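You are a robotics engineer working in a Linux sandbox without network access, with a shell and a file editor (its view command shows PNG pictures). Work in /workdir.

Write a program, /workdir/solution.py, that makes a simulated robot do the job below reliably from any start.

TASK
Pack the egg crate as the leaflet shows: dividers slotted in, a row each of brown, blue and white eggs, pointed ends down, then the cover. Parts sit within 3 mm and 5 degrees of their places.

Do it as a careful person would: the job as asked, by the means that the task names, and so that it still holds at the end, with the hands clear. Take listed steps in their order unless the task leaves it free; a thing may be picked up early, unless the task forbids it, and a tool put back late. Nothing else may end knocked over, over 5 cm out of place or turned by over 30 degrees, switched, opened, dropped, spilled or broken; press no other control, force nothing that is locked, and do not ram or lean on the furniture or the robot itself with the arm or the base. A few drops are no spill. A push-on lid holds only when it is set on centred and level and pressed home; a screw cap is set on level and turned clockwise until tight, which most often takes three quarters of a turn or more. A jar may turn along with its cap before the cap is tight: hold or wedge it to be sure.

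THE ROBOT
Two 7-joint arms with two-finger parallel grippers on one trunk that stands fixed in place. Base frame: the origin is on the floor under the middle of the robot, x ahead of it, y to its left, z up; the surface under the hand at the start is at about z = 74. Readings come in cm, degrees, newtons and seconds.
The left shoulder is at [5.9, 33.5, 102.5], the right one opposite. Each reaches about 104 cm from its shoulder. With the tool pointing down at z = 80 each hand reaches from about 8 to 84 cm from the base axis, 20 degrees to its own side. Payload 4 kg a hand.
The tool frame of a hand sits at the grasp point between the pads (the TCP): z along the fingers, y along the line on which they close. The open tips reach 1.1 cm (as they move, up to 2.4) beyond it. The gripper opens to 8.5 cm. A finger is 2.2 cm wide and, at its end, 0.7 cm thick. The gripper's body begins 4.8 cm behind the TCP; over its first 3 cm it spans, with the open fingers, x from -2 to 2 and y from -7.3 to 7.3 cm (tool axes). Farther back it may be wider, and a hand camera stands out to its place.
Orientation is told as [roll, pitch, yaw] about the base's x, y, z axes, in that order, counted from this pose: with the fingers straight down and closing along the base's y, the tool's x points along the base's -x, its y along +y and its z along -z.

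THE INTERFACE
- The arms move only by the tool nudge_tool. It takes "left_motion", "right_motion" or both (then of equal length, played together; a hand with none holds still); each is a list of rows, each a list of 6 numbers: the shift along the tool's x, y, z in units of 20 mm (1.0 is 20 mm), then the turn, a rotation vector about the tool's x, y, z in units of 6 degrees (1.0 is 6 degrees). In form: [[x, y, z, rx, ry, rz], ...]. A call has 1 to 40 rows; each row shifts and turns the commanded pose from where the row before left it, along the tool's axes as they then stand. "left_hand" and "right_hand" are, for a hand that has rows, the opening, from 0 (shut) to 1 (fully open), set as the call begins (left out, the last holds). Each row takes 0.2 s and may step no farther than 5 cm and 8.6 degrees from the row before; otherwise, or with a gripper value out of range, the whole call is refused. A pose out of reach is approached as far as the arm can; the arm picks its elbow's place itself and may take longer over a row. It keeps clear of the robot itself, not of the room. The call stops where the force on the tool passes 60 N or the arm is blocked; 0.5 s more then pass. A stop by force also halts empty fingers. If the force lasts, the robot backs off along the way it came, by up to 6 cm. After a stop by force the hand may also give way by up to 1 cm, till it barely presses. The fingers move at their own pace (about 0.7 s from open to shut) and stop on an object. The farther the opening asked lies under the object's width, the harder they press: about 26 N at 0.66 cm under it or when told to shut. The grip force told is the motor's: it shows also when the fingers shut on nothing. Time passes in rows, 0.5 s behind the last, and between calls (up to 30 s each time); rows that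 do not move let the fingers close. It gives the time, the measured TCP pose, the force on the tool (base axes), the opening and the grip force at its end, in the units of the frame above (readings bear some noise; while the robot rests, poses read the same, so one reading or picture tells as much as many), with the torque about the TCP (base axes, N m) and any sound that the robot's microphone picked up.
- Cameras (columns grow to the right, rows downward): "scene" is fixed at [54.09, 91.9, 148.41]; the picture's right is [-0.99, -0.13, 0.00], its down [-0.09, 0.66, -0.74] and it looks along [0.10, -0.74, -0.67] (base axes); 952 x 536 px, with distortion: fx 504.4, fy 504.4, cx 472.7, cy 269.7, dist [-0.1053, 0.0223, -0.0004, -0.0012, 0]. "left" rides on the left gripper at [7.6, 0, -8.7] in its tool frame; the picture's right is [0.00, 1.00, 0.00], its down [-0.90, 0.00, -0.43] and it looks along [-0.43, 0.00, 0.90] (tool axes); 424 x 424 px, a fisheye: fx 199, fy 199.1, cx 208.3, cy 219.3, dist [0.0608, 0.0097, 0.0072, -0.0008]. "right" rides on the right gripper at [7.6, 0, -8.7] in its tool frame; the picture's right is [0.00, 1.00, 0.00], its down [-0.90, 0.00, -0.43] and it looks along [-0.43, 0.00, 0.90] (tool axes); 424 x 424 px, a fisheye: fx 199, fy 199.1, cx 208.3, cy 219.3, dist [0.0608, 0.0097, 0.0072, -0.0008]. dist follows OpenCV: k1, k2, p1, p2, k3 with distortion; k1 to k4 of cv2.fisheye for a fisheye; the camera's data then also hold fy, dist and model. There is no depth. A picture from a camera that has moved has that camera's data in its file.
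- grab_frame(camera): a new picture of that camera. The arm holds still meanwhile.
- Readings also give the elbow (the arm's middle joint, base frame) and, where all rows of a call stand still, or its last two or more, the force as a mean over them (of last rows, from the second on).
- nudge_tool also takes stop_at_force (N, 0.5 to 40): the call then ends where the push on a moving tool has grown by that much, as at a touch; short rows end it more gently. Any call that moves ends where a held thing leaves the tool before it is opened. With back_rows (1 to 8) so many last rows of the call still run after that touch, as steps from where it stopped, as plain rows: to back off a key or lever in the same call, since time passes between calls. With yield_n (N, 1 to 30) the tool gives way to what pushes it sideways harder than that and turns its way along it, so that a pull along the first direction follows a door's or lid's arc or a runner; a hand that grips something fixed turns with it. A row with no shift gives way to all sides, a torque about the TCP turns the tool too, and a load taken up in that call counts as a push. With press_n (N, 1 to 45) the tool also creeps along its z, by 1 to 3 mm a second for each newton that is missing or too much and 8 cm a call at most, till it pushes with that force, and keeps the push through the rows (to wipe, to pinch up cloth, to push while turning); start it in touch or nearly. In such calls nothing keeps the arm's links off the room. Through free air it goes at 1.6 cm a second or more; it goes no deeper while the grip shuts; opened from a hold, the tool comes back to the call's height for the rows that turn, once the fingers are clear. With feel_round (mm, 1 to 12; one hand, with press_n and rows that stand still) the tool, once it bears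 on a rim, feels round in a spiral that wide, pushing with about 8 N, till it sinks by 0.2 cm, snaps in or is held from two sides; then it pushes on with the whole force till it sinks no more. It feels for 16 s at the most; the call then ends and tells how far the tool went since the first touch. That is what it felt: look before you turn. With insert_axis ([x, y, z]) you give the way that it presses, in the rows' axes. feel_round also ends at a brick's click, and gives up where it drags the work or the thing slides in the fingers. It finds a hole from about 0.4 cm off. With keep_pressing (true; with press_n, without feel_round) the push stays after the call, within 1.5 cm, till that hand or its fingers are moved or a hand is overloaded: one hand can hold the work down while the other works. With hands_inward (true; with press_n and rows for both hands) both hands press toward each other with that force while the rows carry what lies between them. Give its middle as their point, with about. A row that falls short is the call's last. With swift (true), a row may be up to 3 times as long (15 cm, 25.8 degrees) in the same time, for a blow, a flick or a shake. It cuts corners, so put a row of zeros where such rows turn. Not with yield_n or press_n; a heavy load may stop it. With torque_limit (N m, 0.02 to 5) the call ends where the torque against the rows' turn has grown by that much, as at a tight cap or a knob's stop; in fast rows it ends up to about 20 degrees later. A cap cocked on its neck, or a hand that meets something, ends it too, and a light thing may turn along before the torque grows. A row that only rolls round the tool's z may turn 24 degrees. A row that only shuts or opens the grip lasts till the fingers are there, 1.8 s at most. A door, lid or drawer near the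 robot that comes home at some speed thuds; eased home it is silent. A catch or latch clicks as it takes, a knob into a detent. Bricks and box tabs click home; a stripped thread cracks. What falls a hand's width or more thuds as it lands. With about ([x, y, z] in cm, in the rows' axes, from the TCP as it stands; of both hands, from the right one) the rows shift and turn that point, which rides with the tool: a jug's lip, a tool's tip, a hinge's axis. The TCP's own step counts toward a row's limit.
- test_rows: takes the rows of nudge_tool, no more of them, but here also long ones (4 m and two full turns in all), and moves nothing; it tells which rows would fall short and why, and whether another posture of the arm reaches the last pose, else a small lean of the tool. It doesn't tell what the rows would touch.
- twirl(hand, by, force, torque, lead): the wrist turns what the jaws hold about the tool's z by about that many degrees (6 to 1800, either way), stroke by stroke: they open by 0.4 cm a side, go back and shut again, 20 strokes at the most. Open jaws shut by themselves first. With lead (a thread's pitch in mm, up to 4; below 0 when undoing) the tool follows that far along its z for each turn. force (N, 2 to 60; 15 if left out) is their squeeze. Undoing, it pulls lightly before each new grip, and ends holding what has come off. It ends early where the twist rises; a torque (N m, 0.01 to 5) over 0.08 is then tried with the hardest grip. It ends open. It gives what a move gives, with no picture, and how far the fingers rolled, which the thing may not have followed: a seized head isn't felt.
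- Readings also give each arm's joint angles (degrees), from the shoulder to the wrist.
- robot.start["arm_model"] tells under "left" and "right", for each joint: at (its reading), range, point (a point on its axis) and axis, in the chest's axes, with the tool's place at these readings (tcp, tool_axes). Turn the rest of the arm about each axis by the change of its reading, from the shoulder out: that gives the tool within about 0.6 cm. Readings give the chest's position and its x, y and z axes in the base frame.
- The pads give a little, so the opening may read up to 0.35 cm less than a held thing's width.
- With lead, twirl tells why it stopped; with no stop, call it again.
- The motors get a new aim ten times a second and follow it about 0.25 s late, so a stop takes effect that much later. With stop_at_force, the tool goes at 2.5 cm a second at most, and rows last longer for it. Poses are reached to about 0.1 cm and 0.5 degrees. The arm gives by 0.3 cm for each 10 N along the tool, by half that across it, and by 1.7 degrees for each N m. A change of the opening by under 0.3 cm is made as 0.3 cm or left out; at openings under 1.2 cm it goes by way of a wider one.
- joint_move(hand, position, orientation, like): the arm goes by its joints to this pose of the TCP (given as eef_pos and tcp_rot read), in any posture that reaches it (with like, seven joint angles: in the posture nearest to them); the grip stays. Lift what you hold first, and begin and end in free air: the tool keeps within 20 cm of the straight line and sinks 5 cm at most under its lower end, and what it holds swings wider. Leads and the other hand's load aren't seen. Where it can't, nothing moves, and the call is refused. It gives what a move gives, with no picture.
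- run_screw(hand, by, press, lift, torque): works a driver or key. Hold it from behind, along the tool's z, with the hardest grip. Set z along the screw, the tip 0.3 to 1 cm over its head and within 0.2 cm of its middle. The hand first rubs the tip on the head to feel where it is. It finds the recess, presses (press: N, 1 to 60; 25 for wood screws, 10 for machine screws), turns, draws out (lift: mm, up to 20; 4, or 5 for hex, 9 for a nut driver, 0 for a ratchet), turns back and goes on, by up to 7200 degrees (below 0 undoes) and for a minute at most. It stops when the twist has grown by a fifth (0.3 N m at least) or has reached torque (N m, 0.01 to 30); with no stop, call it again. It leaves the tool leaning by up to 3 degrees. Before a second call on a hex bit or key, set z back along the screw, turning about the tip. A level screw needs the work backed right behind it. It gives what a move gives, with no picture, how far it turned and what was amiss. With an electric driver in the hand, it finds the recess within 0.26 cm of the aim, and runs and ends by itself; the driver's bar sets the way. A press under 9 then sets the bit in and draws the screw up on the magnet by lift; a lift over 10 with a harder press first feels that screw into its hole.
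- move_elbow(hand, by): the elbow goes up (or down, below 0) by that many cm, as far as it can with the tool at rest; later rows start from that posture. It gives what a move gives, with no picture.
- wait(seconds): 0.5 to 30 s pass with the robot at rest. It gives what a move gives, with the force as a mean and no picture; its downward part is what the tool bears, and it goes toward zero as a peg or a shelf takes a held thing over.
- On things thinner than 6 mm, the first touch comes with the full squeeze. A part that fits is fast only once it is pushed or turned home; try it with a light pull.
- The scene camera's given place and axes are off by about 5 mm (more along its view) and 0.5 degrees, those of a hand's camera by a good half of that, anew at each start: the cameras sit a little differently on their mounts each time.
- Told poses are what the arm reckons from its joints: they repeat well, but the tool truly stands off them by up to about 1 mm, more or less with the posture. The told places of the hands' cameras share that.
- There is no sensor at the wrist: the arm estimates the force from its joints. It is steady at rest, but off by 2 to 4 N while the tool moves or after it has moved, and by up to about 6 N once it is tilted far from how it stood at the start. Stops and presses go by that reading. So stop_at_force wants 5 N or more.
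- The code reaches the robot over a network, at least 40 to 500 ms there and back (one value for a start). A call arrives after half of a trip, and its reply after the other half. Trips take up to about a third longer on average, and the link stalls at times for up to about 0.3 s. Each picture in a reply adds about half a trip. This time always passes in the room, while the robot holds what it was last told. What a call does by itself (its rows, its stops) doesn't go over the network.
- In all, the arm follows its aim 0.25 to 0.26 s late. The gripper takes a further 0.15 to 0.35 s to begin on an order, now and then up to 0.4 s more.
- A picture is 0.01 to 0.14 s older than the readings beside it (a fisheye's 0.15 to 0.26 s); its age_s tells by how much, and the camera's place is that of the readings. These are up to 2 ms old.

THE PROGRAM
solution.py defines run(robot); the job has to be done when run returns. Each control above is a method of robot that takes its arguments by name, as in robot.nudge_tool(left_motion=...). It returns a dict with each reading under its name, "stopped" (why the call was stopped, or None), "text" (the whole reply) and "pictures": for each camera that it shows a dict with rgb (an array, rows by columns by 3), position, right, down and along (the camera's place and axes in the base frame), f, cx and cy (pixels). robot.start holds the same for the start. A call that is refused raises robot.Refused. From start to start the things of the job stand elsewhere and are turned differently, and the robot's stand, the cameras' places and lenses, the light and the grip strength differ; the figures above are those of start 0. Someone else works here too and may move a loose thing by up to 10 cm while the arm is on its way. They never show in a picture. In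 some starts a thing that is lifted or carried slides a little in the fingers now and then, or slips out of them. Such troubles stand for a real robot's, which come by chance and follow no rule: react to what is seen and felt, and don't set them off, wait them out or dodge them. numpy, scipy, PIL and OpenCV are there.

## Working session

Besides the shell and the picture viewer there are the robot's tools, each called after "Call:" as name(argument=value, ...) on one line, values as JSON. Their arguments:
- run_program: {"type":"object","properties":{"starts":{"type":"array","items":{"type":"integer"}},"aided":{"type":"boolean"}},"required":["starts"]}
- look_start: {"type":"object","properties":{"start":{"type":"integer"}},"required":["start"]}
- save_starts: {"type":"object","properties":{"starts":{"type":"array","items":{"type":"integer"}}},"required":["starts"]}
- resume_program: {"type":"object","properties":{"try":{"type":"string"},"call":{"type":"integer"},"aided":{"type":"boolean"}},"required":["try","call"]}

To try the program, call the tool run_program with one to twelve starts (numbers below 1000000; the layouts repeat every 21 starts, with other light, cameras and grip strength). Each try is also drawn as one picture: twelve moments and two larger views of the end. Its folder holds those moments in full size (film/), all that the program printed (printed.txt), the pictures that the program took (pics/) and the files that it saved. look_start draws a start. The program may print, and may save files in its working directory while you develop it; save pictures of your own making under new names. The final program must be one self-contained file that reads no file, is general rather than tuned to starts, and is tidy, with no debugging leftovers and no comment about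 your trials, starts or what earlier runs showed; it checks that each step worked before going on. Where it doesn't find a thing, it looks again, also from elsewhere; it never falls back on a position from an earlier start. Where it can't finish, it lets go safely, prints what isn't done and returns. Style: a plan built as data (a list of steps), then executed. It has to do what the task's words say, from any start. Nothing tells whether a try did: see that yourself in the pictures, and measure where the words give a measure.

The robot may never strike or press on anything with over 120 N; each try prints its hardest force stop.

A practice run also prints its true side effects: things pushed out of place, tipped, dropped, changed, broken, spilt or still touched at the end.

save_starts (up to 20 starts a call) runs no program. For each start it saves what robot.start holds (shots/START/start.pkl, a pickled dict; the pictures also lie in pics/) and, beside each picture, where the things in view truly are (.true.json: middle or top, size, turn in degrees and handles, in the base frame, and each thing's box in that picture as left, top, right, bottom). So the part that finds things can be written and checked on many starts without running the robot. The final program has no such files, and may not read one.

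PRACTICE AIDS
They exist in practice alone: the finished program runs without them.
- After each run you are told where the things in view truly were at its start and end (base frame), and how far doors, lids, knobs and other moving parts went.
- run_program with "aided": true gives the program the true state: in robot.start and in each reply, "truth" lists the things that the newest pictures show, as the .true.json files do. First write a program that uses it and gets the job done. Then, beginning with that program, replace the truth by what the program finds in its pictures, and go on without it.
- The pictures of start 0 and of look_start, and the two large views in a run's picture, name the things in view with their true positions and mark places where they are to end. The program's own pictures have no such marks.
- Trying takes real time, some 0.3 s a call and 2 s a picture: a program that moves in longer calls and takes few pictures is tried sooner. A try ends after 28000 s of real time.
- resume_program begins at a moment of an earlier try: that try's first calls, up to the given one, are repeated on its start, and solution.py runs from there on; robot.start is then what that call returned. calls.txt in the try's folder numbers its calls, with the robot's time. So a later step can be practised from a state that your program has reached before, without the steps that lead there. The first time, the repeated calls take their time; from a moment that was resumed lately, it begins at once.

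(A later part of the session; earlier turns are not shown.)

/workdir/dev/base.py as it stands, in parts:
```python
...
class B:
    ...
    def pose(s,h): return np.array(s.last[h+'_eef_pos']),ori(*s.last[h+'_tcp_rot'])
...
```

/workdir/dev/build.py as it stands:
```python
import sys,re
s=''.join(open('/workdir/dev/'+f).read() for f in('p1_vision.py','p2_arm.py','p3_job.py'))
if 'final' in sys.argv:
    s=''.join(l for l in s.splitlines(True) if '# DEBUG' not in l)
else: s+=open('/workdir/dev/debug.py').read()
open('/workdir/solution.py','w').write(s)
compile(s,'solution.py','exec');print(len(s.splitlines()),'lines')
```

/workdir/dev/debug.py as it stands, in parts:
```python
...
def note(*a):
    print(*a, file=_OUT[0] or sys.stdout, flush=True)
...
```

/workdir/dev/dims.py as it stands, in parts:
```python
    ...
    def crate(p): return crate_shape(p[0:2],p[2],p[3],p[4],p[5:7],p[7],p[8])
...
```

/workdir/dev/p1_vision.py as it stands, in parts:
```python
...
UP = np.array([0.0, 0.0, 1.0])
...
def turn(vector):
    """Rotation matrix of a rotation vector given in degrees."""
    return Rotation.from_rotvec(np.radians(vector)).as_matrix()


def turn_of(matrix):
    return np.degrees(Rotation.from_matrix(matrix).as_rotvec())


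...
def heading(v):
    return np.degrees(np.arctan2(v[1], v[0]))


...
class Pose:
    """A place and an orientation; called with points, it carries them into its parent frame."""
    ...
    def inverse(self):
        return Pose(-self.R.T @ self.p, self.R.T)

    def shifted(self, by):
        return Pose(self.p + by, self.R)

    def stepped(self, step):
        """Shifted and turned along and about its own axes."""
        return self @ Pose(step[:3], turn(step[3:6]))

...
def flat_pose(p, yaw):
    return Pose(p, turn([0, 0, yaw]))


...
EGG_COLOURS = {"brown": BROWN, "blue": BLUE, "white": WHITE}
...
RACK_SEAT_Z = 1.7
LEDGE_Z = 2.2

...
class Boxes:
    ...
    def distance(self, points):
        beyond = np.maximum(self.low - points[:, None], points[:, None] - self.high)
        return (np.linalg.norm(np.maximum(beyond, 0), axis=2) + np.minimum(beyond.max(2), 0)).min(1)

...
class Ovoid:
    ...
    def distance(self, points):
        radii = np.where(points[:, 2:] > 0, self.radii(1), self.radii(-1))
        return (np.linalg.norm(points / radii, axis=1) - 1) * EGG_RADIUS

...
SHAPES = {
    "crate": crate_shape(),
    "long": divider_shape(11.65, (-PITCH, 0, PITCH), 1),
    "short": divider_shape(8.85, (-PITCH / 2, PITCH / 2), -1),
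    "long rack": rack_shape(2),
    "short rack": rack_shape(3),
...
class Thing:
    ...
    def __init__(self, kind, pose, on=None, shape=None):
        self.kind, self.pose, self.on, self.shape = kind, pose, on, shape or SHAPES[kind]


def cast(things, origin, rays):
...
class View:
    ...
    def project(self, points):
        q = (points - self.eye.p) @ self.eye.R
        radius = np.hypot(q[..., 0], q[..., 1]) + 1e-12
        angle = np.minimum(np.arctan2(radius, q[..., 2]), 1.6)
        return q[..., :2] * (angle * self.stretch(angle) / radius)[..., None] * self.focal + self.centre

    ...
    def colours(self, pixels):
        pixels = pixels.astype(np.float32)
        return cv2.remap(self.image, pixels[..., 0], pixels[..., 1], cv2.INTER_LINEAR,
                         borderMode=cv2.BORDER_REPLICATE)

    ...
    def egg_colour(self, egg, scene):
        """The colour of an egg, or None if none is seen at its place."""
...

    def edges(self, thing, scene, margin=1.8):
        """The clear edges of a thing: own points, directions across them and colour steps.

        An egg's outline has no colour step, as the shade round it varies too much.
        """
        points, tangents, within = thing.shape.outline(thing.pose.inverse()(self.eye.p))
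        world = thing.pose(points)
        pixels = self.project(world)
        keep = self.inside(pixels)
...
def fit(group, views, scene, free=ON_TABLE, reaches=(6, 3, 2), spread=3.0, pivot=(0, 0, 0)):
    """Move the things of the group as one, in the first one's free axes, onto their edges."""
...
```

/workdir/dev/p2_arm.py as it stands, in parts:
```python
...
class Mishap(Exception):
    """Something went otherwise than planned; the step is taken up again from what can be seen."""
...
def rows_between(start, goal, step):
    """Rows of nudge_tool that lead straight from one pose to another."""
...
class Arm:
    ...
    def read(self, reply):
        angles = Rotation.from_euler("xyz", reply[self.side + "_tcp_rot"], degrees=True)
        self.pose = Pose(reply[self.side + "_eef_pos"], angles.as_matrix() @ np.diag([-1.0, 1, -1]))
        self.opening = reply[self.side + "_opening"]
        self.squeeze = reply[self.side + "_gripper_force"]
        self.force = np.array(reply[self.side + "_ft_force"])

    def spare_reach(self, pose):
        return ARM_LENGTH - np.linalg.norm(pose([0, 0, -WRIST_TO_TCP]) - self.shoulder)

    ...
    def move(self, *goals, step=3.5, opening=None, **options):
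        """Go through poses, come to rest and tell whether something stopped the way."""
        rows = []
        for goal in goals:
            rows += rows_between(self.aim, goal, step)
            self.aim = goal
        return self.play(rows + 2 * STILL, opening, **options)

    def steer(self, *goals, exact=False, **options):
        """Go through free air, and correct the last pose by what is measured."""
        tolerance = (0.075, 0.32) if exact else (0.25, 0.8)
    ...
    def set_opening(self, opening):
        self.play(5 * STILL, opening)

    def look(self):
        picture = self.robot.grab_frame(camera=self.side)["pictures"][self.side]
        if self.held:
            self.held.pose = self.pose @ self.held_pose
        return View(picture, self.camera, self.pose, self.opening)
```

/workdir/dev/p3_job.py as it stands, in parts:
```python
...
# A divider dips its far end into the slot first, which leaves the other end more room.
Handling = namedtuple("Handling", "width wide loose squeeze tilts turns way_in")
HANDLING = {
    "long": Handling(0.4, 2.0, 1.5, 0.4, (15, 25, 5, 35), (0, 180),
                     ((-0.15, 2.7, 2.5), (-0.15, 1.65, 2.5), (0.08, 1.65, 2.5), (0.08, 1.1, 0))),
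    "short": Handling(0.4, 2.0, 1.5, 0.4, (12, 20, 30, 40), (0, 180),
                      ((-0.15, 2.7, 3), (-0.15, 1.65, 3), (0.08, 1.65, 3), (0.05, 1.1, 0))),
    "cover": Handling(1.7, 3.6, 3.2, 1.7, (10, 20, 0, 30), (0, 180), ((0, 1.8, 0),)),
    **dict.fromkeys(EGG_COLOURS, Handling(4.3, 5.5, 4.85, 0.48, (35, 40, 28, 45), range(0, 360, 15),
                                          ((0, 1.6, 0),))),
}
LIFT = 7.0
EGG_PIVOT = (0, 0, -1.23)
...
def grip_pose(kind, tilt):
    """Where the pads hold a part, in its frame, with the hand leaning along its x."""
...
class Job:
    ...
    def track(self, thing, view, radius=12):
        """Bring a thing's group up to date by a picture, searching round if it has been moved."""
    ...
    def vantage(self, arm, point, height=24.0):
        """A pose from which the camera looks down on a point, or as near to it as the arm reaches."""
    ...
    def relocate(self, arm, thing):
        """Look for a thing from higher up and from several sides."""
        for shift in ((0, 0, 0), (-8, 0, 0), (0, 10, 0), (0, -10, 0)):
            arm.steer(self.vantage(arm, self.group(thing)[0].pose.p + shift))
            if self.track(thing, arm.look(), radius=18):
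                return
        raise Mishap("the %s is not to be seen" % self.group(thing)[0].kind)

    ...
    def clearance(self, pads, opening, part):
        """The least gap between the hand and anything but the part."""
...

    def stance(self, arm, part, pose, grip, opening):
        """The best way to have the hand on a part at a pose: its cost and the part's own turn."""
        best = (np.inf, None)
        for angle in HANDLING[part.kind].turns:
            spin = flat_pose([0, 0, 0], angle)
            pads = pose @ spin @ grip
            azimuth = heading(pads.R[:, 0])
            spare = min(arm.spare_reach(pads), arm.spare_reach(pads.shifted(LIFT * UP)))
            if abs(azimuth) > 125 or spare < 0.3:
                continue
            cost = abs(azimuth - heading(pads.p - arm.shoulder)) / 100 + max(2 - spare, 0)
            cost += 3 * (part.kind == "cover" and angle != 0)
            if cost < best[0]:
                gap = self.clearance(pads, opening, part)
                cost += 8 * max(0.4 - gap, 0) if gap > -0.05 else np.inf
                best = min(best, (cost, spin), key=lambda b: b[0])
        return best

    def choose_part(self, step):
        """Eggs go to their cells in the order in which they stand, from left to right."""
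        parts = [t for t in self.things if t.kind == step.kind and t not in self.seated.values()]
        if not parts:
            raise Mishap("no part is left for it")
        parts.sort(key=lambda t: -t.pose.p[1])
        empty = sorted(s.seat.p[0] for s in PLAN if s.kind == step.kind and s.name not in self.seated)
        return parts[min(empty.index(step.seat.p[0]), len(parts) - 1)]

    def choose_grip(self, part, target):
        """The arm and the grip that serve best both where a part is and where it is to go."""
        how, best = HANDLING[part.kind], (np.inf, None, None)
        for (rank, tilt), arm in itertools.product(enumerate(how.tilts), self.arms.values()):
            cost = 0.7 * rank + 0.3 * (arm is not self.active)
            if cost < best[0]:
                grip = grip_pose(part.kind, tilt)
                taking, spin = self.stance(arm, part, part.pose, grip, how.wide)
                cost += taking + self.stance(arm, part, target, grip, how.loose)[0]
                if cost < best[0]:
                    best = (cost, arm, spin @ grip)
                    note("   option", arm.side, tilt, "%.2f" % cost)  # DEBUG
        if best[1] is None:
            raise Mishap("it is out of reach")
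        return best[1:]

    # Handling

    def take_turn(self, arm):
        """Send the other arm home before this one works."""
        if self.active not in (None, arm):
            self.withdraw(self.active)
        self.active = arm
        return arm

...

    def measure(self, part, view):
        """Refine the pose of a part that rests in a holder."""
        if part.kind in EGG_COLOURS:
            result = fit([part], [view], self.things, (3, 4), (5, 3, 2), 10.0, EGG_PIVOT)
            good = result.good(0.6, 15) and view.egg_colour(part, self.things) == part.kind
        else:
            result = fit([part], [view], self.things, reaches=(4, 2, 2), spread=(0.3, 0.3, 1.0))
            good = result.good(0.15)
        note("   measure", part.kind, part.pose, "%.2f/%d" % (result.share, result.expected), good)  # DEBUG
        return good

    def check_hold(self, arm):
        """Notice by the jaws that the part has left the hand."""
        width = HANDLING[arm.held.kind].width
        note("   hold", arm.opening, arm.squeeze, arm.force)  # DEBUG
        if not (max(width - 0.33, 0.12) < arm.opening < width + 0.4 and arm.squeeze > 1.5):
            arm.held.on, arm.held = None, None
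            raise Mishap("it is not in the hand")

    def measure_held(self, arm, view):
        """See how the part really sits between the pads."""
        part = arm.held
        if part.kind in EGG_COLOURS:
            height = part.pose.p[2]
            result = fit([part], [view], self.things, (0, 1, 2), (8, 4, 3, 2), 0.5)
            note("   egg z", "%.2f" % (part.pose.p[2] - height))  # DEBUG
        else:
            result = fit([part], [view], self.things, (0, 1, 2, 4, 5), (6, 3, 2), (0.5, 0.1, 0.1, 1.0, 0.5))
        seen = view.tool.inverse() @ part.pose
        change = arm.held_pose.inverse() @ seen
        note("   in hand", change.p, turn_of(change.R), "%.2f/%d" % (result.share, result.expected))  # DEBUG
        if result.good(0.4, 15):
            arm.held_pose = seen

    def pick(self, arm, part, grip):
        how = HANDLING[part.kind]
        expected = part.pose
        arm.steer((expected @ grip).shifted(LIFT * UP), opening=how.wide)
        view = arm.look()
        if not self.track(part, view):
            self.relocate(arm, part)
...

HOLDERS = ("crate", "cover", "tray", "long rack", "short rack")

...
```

```bash
cd /workdir && grep "^X" $(ls -d runs/* | tail -1)/notes.txt
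```

```text
X [69.57 17.57 81.99] read [-0.   -0.03 -0.03] [-0.15 -0.16  0.14] seen [-0.04  0.03 -0.01] [-0.    0.03  0.02] told [-0.07  0.06  0.04]
X [69.6  17.59 81.98] read [-0.03 -0.05 -0.01] [-0.15 -0.16  0.14] seen [-0.06  0.02  0.01] [-0.    0.05  0.03] told [-0.07  0.06  0.04]
X [69.62 17.6  81.97] read [-0.05 -0.06 -0.  ] [-0.15 -0.16  0.14] seen [-0.09  0.01  0.02] [-0.    0.04  0.02] told [-0.07  0.06  0.04]
X [69.65 17.62 81.96] read [-0.01  0.02  0.02] [-0.15 -0.16  0.14] seen [-0.05  0.07  0.02] [0.01 0.09 0.04] told [-0.08  0.06 -0.01]
X [69.67 17.63 81.95] read [-0.03  0.01  0.05] [-0.15 -0.16  0.14] seen [-0.08  0.06  0.04] [-0.    0.06  0.04] told [-0.08  0.06 -0.02]
X [69.7  17.65 81.94] read [ 0.03 -0.08  0.01] [-0.15 -0.16  0.14] seen [-0.03 -0.02  0.03] [0.   0.05 0.04] told [-0.09  0.07  0.03]
X [69.72 17.66 81.93] read [ 0.02 -0.09  0.04] [-0.15 -0.16  0.14] seen [-0.05 -0.03  0.06] [0.01 0.05 0.04] told [-0.1   0.07  0.02]
X [69.75 17.68 81.92] read [ 0.04 -0.01 -0.05] [-0.15 -0.16  0.14] seen [-0.01  0.05 -0.04] [-0.02  0.07  0.03] told [-0.08  0.04  0.01]
X [69.77 17.69 81.91] read [ 0.02 -0.03 -0.02] [-0.15 -0.16  0.14] seen [-0.04  0.03 -0.02] [-0.02  0.04  0.04] told [-0.08  0.04  0.  ]
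X [69.8  17.71 81.9 ] read [-0.01 -0.05 -0.02] [-0.15 -0.16  0.14] seen [-0.06  0.01 -0.01] [-0.02  0.04  0.04] told [-0.08  0.05  0.01]
X [69.82 17.72 81.89] read [-0.03 -0.06 -0.01] [-0.15 -0.16  0.14] seen [-0.09 -0.    0.  ] [-0.02  0.05  0.03] told [-0.08  0.05  0.01]
X [69.85 17.74 81.88] read [ 0.01 -0.09 -0.  ] [-0.15 -0.16  0.14] seen [-0.04 -0.03  0.02] [0.   0.09 0.03] told [-0.1   0.05  0.06]
X [69.85 17.74 81.88] read [ 0.02 -0.08 -0.  ] [-0.1  -0.05  0.07] seen [-0.04 -0.03  0.03] [ 0.03  0.18 -0.04] told [-0.11  0.04  0.06]
X [69.85 17.74 81.88] read [ 0.02 -0.08  0.01] [-0.06  0.07  0.  ] seen [-0.04 -0.02  0.03] [ 0.06  0.28 -0.11] told [-0.11  0.04  0.05]
X [69.85 17.74 81.88] read [ 0.02 -0.08  0.01] [-0.02  0.18 -0.07] seen [-0.04 -0.02  0.03] [ 0.1   0.4  -0.17] told [-0.11  0.04  0.05]
X [69.85 17.74 81.88] read [ 0.02 -0.08  0.01] [ 0.02  0.29 -0.14] seen [-0.04 -0.03  0.03] [ 0.16  0.51 -0.24] told [-0.11  0.04  0.05]
X [69.85 17.74 81.88] read [ 0.04 -0.03 -0.  ] [-0.26 -0.01  0.28] seen [-0.01  0.03  0.03] [-0.11  0.22  0.18] told [-0.09  0.04  0.03]
X [69.85 17.74 81.88] read [ 0.03 -0.04 -0.02] [-0.19  0.19  0.21] seen [-0.02  0.02  0.01] [-0.08  0.32  0.1 ] told [-0.1   0.06  0.04]
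X [69.85 17.74 81.88] read [ 0.03 -0.03 -0.02] [-0.15  0.31  0.13] seen [-0.02  0.02  0.01] [-0.03  0.45  0.04] told [-0.1   0.05  0.04]
X [69.85 17.74 81.88] read [ 0.03 -0.03 -0.02] [-0.11  0.42  0.06] seen [-0.02  0.03  0.01] [ 0.    0.55 -0.04] told [-0.1   0.05  0.04]
X [69.85 17.74 81.88] read [ 0.02 -0.03 -0.02] [-0.31  0.09  0.03] seen [-0.04  0.03 -0.  ] [-0.23  0.27 -0.09] told [-0.09  0.08  0.04]
X [69.85 17.74 81.88] read [ 0.02 -0.03 -0.02] [-0.31  0.09  0.03] seen [-0.03  0.03  0.  ] [-0.24  0.26 -0.1 ] told [-0.09  0.08  0.04]
X [69.85 17.74 81.88] read [ 0.02 -0.03 -0.02] [-0.31  0.09  0.03] seen [-0.03  0.03  0.  ] [-0.25  0.25 -0.1 ] told [-0.09  0.08  0.04]
X [69.85 17.74 81.88] read [ 0.02 -0.03 -0.02] [-0.31  0.09  0.03] seen [-0.03  0.03  0.  ] [-0.25  0.25 -0.1 ] told [-0.09  0.08  0.04]
```

```bash
cd /workdir && python3 - <<'E'
import re
def sub(path,a,b,count=1):
    s=open(path).read();assert s.count(a)>=1,(path,a);open(path,'w').write(s.replace(a,b,count))
V,A,J='dev/p1_vision.py','dev/p2_arm.py','dev/p3_job.py'
sub(V,'''    def edges(self, thing, scene''','''    def overhang(self, divider, end=1):
        """How far beyond its expected place one end of a divider is seen, looking along its top."""
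        along = np.arange(-3.5, 2.5, 0.02)
        corner = divider.shape.high.max(0)
        left, top, right = (
            self.colours(self.project(divider.pose(
                np.stack([end * (corner[0] + along), side + 0 * along, corner[2] + 0 * along], 1)[None])))[0]
            for side in (-0.5, 0, 0.5))
        ridge = np.linalg.norm(2 * top - left - right, axis=1) - np.linalg.norm(left - right, axis=1) / 2
        return along[np.cumsum(ridge - np.median(ridge[:75]) / 2).argmax()]

    def edges(self, thing, scene''')
sub(V,'''        self.kind, self.pose, self.on, self.shape = kind, pose, on, shape or SHAPES[kind]
''','''        self.kind, self.pose, self.on, self.shape = kind, pose, on, shape or SHAPES[kind]
        self.home = (on, on.pose.inverse() @ pose) if on else None
''')
sub(V,"LEDGE_Z = 2.2","LEDGE_Z = 2.4")
sub(A,'''        for goal in goals:
            rows +=''','''        for goal in goals:
            swing = goal.yaw - self.aim.yaw
            if abs(swing) > 150 and abs(self.aim.yaw) < 170:
                midway = Pose((goal.p + self.aim.p) / 2, turn(swing / 2 * UP) @ self.aim.R)
                rows += rows_between(self.aim, midway, step)
                self.aim = midway
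            rows +=''')
s=open(J).read()
i,j=s.index('    def stance(self'),s.index('    def choose_part')
s=s[:i]+'''    def stances(self, arm, part, pose, grip, opening):
        """The ways to have the hand on a part at a pose: cost, azimuth and the part's own turn."""
        found = []
        for angle in HANDLING[part.kind].turns:
            spin = flat_pose([0, 0, 0], angle)
            pads = pose @ spin @ grip
            spare = min(arm.spare_reach(pads), arm.spare_reach(pads.shifted(LIFT * UP)))
            if abs(pads.yaw) < 125 and spare > 0.3:
                gap = self.clearance(pads, opening, part)
                cost = abs(pads.yaw - heading(pads.p - arm.shoulder)) / 100 + max(2 - spare, 0)
                cost += 3 * (part.kind == "cover" and angle != 0) + 8 * max(0.4 - gap, 0)
                found += [(cost, pads.yaw, spin)] * (gap > -0.05)
        return found

'''+s[j:]
i,j=s.index('    def choose_grip(self'),s.index('    # Handling')
s=s[:i]+'''    def choose_grip(self, part, target):
        """The arm and the grip that serve best both where a part is and where it is to go."""
        how, best = HANDLING[part.kind], (np.inf, None, None)
        for (rank, tilt), arm in itertools.product(enumerate(how.tilts), self.arms.values()):
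            base = 0.7 * rank + 0.3 * (arm is not self.active)
            if base < best[0]:
                grip = grip_pose(part.kind, tilt)
                for (taking, first, spin), (putting, last, _) in itertools.product(
                        self.stances(arm, part, part.pose, grip, how.wide),
                        self.stances(arm, part, target, grip, how.loose)):
                    cost = base + taking + putting + abs(last - first) / 400
                    if cost < best[0]:
                        best = (cost, arm, spin @ grip)
        if best[1] is None:
            raise Mishap("it is out of reach")
        note("   option", best[1].side, "%.2f" % best[0])  # DEBUG
        return best[1:]

'''+s[j:]
i,j=s.index('    def measure(self'),s.index('HOLDERS = ')
s=s[:i]+'''    def measure(self, part, view):
        """Refine the pose of a part that rests in a holder."""
        if part.kind in EGG_COLOURS:
            result = fit([part], [view], self.things, (3, 4), (5, 3, 2), 10.0, EGG_PIVOT)
            good = result.good(0.6, 15) and view.egg_colour(part, self.things) == part.kind
        else:
            if part.kind != "cover" and part.on is not self.crate:
                end = np.sign(part.pose.R[:, 0] @ view.tool.R[:, 0])
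                overhang = view.overhang(part, end)
                note("   overhang in rack %.2f" % overhang)  # DEBUG
                part.pose = part.pose.stepped([end * overhang * (abs(overhang) > 0.2), 0, 0, 0, 0, 0])
            result = fit([part], [view], self.things, reaches=(4, 2, 2), spread=(0.3, 0.3, 1.0))
            good = result.good(0.1)
        note("   measure", part.kind, part.pose, "%.2f/%d" % (result.share, result.expected), good)  # DEBUG
        return good

    def check_hold(self, arm):
        """Notice by the jaws that the part has left the hand."""
        width = HANDLING[arm.held.kind].width
        note("   hold", arm.opening, arm.squeeze, arm.force)  # DEBUG
        if not (max(width - 0.45, 0.12) < arm.opening < width + 0.4 and arm.squeeze > 1.5):
            self.things.remove(arm.held)
            arm.held = None
            raise Mishap("it is not in the hand")

    def measure_held(self, arm):
        """See how the part really sits between the pads."""
        self.check_hold(arm)
        part, view = arm.held, arm.look()
        if part.kind in EGG_COLOURS:
            height = part.pose.p[2]
            result = fit([part], [view], self.things, (0, 1, 2), (10, 5, 3, 2), 0.5)
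            note("   egg z", "%.2f" % (part.pose.p[2] - height))  # DEBUG
            if abs(part.pose.p[2] - height) < 0.4:
                part.pose.p[2] = height
        elif part.kind == "cover":
            result = fit([part], [view], self.things, range(6), (14, 8, 5, 3, 2), (0.5, 0.1, 1, 1, 4, 1))
        else:
            overhang = view.overhang(part)
            note("   overhang %.2f" % overhang)  # DEBUG
            if abs(overhang) > 0.35:
                raise Mishap("it has shifted in the fingers")
            result = fit([part], [view], self.things, (0, 1, 2, 4, 5), (6, 3, 2), (0.5, 0.1, 0.1, 1.0, 0.5))
        seen = view.tool.inverse() @ part.pose
        change = arm.held_pose.inverse() @ seen
        note("   in hand", change.p, turn_of(change.R), "%.2f/%d" % (result.share, result.expected))  # DEBUG
        if result.good(0.4, 15):
            arm.held_pose = seen
        return view

    def pick(self, arm, part, grip):
        how = HANDLING[part.kind]
        expected = part.pose
        arm.steer((expected @ grip).shifted(LIFT * UP), opening=how.wide)
        view = arm.look()
        if not self.track(part, view):
            self.relocate(arm, part)
            raise Mishap("it was not where it had been")
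        if distance(expected, part.pose) > 1.2:
            raise Mishap("it has been moved")
        if not self.measure(part, view):
            raise Mishap("it is not in its holder")
        if part.pose.tilt < 2:
            part.pose = flat_pose(part.pose.p, part.pose.yaw)
        goal = part.pose @ grip
        arm.steer(goal.shifted(2.6 * UP), exact=True)
        if arm.move(goal, step=0.5, stop_at_force=8):
            arm.move(goal.shifted(LIFT * UP))
            raise Mishap("the fingers met something")
        arm.set_opening(how.width - how.squeeze)
        part.on, arm.held, arm.held_pose = arm, part, arm.pose.inverse() @ part.pose
        self.check_hold(arm)
        arm.move(goal.shifted(1.5 * UP), step=0.6) or arm.move(goal.shifted(LIFT * UP), step=2.0)
        self.check_hold(arm)

    def line_up(self, arm, holder, seat, careful):
        """Carry the held part over a seat and look; gives the part's pose in that seat."""
        part = arm.held
        how = HANDLING[part.kind]
        for _ in range(5):
            stances = self.stances(arm, part, holder.pose @ seat, arm.held_pose.inverse(), how.loose)
            if not stances:
                raise Mishap("its seat is out of reach")
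            spin = min(stances, key=lambda s: s[0] + abs(s[1] - arm.aim.yaw) / 400)[2]
            hover = (holder.pose @ seat @ spin).shifted(LIFT * UP)
            if careful and how.back:
                arm.move(hover.stepped([-how.back, 0, 0, 0, 0, 0]) @ arm.held_pose.inverse(), step=3.0)
                self.measure_held(arm)
            arm.move(hover @ arm.held_pose.inverse(), step=3.0)
            self.check_hold(arm)
            view = arm.look() if how.back else self.measure_held(arm)
            if not self.track(holder, view):
                self.relocate(arm, holder)
                continue
            if distance((holder.pose @ seat).shifted(LIFT * UP), part.pose) < 1.0:
                return holder.pose @ seat @ spin
        raise Mishap("it could not be lined up with its seat")

    def let_go(self, arm, holder, pose):
        part = arm.held
        arm.set_opening(HANDLING[part.kind].loose)
        part.on, part.pose, arm.held = holder, pose, None
        arm.steer(arm.aim.shifted(LIFT * UP), step=1.5)

    def put(self, arm, seat):
        """Lower the held part into a seat of the crate."""
        how = HANDLING[arm.held.kind]
        for _ in range(3):
            target = self.line_up(arm, self.crate, seat, careful=True)
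            grip = arm.held_pose.inverse()
            goal = target @ grip
            way = [target.stepped([ahead, 0, up, 0, pitch, 0]) @ grip for ahead, up, pitch in how.way_in]
            if not arm.move(goal.shifted(LIFT * UP), way[0], step=0.5, stop_at_force=10):
                arm.steer(way[0], exact=True)
                note("   entry", way[0].p - arm.pose.p, turn_of(way[0].R @ arm.pose.R.T))  # DEBUG
                arm.move(*way[1:], goal.shifted(-0.1 * UP), step=0.3, stop_at_force=8)
            note("   down", arm.pose.p - goal.p, arm.force)  # DEBUG
            self.check_hold(arm)
            if arm.pose.p[2] - goal.p[2] < 0.3:
                return self.let_go(arm, self.crate, target)
            arm.move(goal.shifted(LIFT * UP), step=1.5)
        raise Mishap("it does not go into its seat")

    def put_back(self, arm):
        """Return the held part to where it came from, however it sits in the fingers."""
        holder, seat = arm.held.home
        target = self.line_up(arm, holder, seat, careful=False)
        goal = target @ arm.held_pose.inverse()
        arm.move(goal.shifted(LIFT * UP), goal, step=0.5, stop_at_force=10)
        note("   back down", arm.pose.p - goal.p, arm.force)  # DEBUG
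        self.check_hold(arm)
        self.let_go(arm, holder, target)

    def perform(self, step):
        part, straightened = None, 0
        for _ in range(8):
            try:
                if self.active.held:
                    self.put_back(self.active)
                part = part if part in self.things else self.choose_part(step)
                arm, grip = self.choose_grip(part, self.crate.pose @ step.seat)
                self.pick(self.take_turn(arm), part, grip)
                self.put(arm, step.seat)
                view = arm.look()
                self.track(self.crate, view)
                self.measure(part, view)
                note("   placed", (self.crate.pose @ step.seat).inverse() @ part.pose)  # DEBUG
                if part.kind in EGG_COLOURS and part.pose.tilt > 3.3 and straightened < 2:
                    straightened += 1
                    raise Mishap("it leans")
                self.seated[step.name] = part
                return
            except Mishap as mishap:
                print("%s: %s" % (step.name, mishap))
                if "in the hand" in str(mishap):
                    arm = self.active
                    arm.look()
                    arm.move(arm.pose.shifted(8 * UP), opening=8.5)
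                    arm.look()
                    arm.move(self.vantage(arm, arm.pose.p))
                    arm.look()
                    arm.robot.grab_frame(camera="scene")
                    raise
        raise Mishap("gave up")


'''+s[j:]
s=s.replace('"width wide loose squeeze tilts turns way_in"','"width wide loose squeeze tilts turns back way_in"')
s=s.replace("(15, 25, 5, 35), (0, 180),","(15, 25, 5, 35), (0, 180), 8.5,").replace("(12, 20, 30, 40), (0, 180),","(12, 20, 30, 40), (0, 180), 6.0,").replace("(0, 180), ((0, 1.8, 0),))","(0, 180), 0, ((0, 3.0, 0),))").replace("range(0, 360, 15),\n","range(0, 360, 15), 0,\n")
s=s.replace("(0.08, 1.65, 3), (0.05, 1.1, 0)","(0.04, 1.65, 3), (0.0, 1.1, 0)")
open(J,'w').write(s)
E
python3 dev/build.py
```

```text
1253 lines
```

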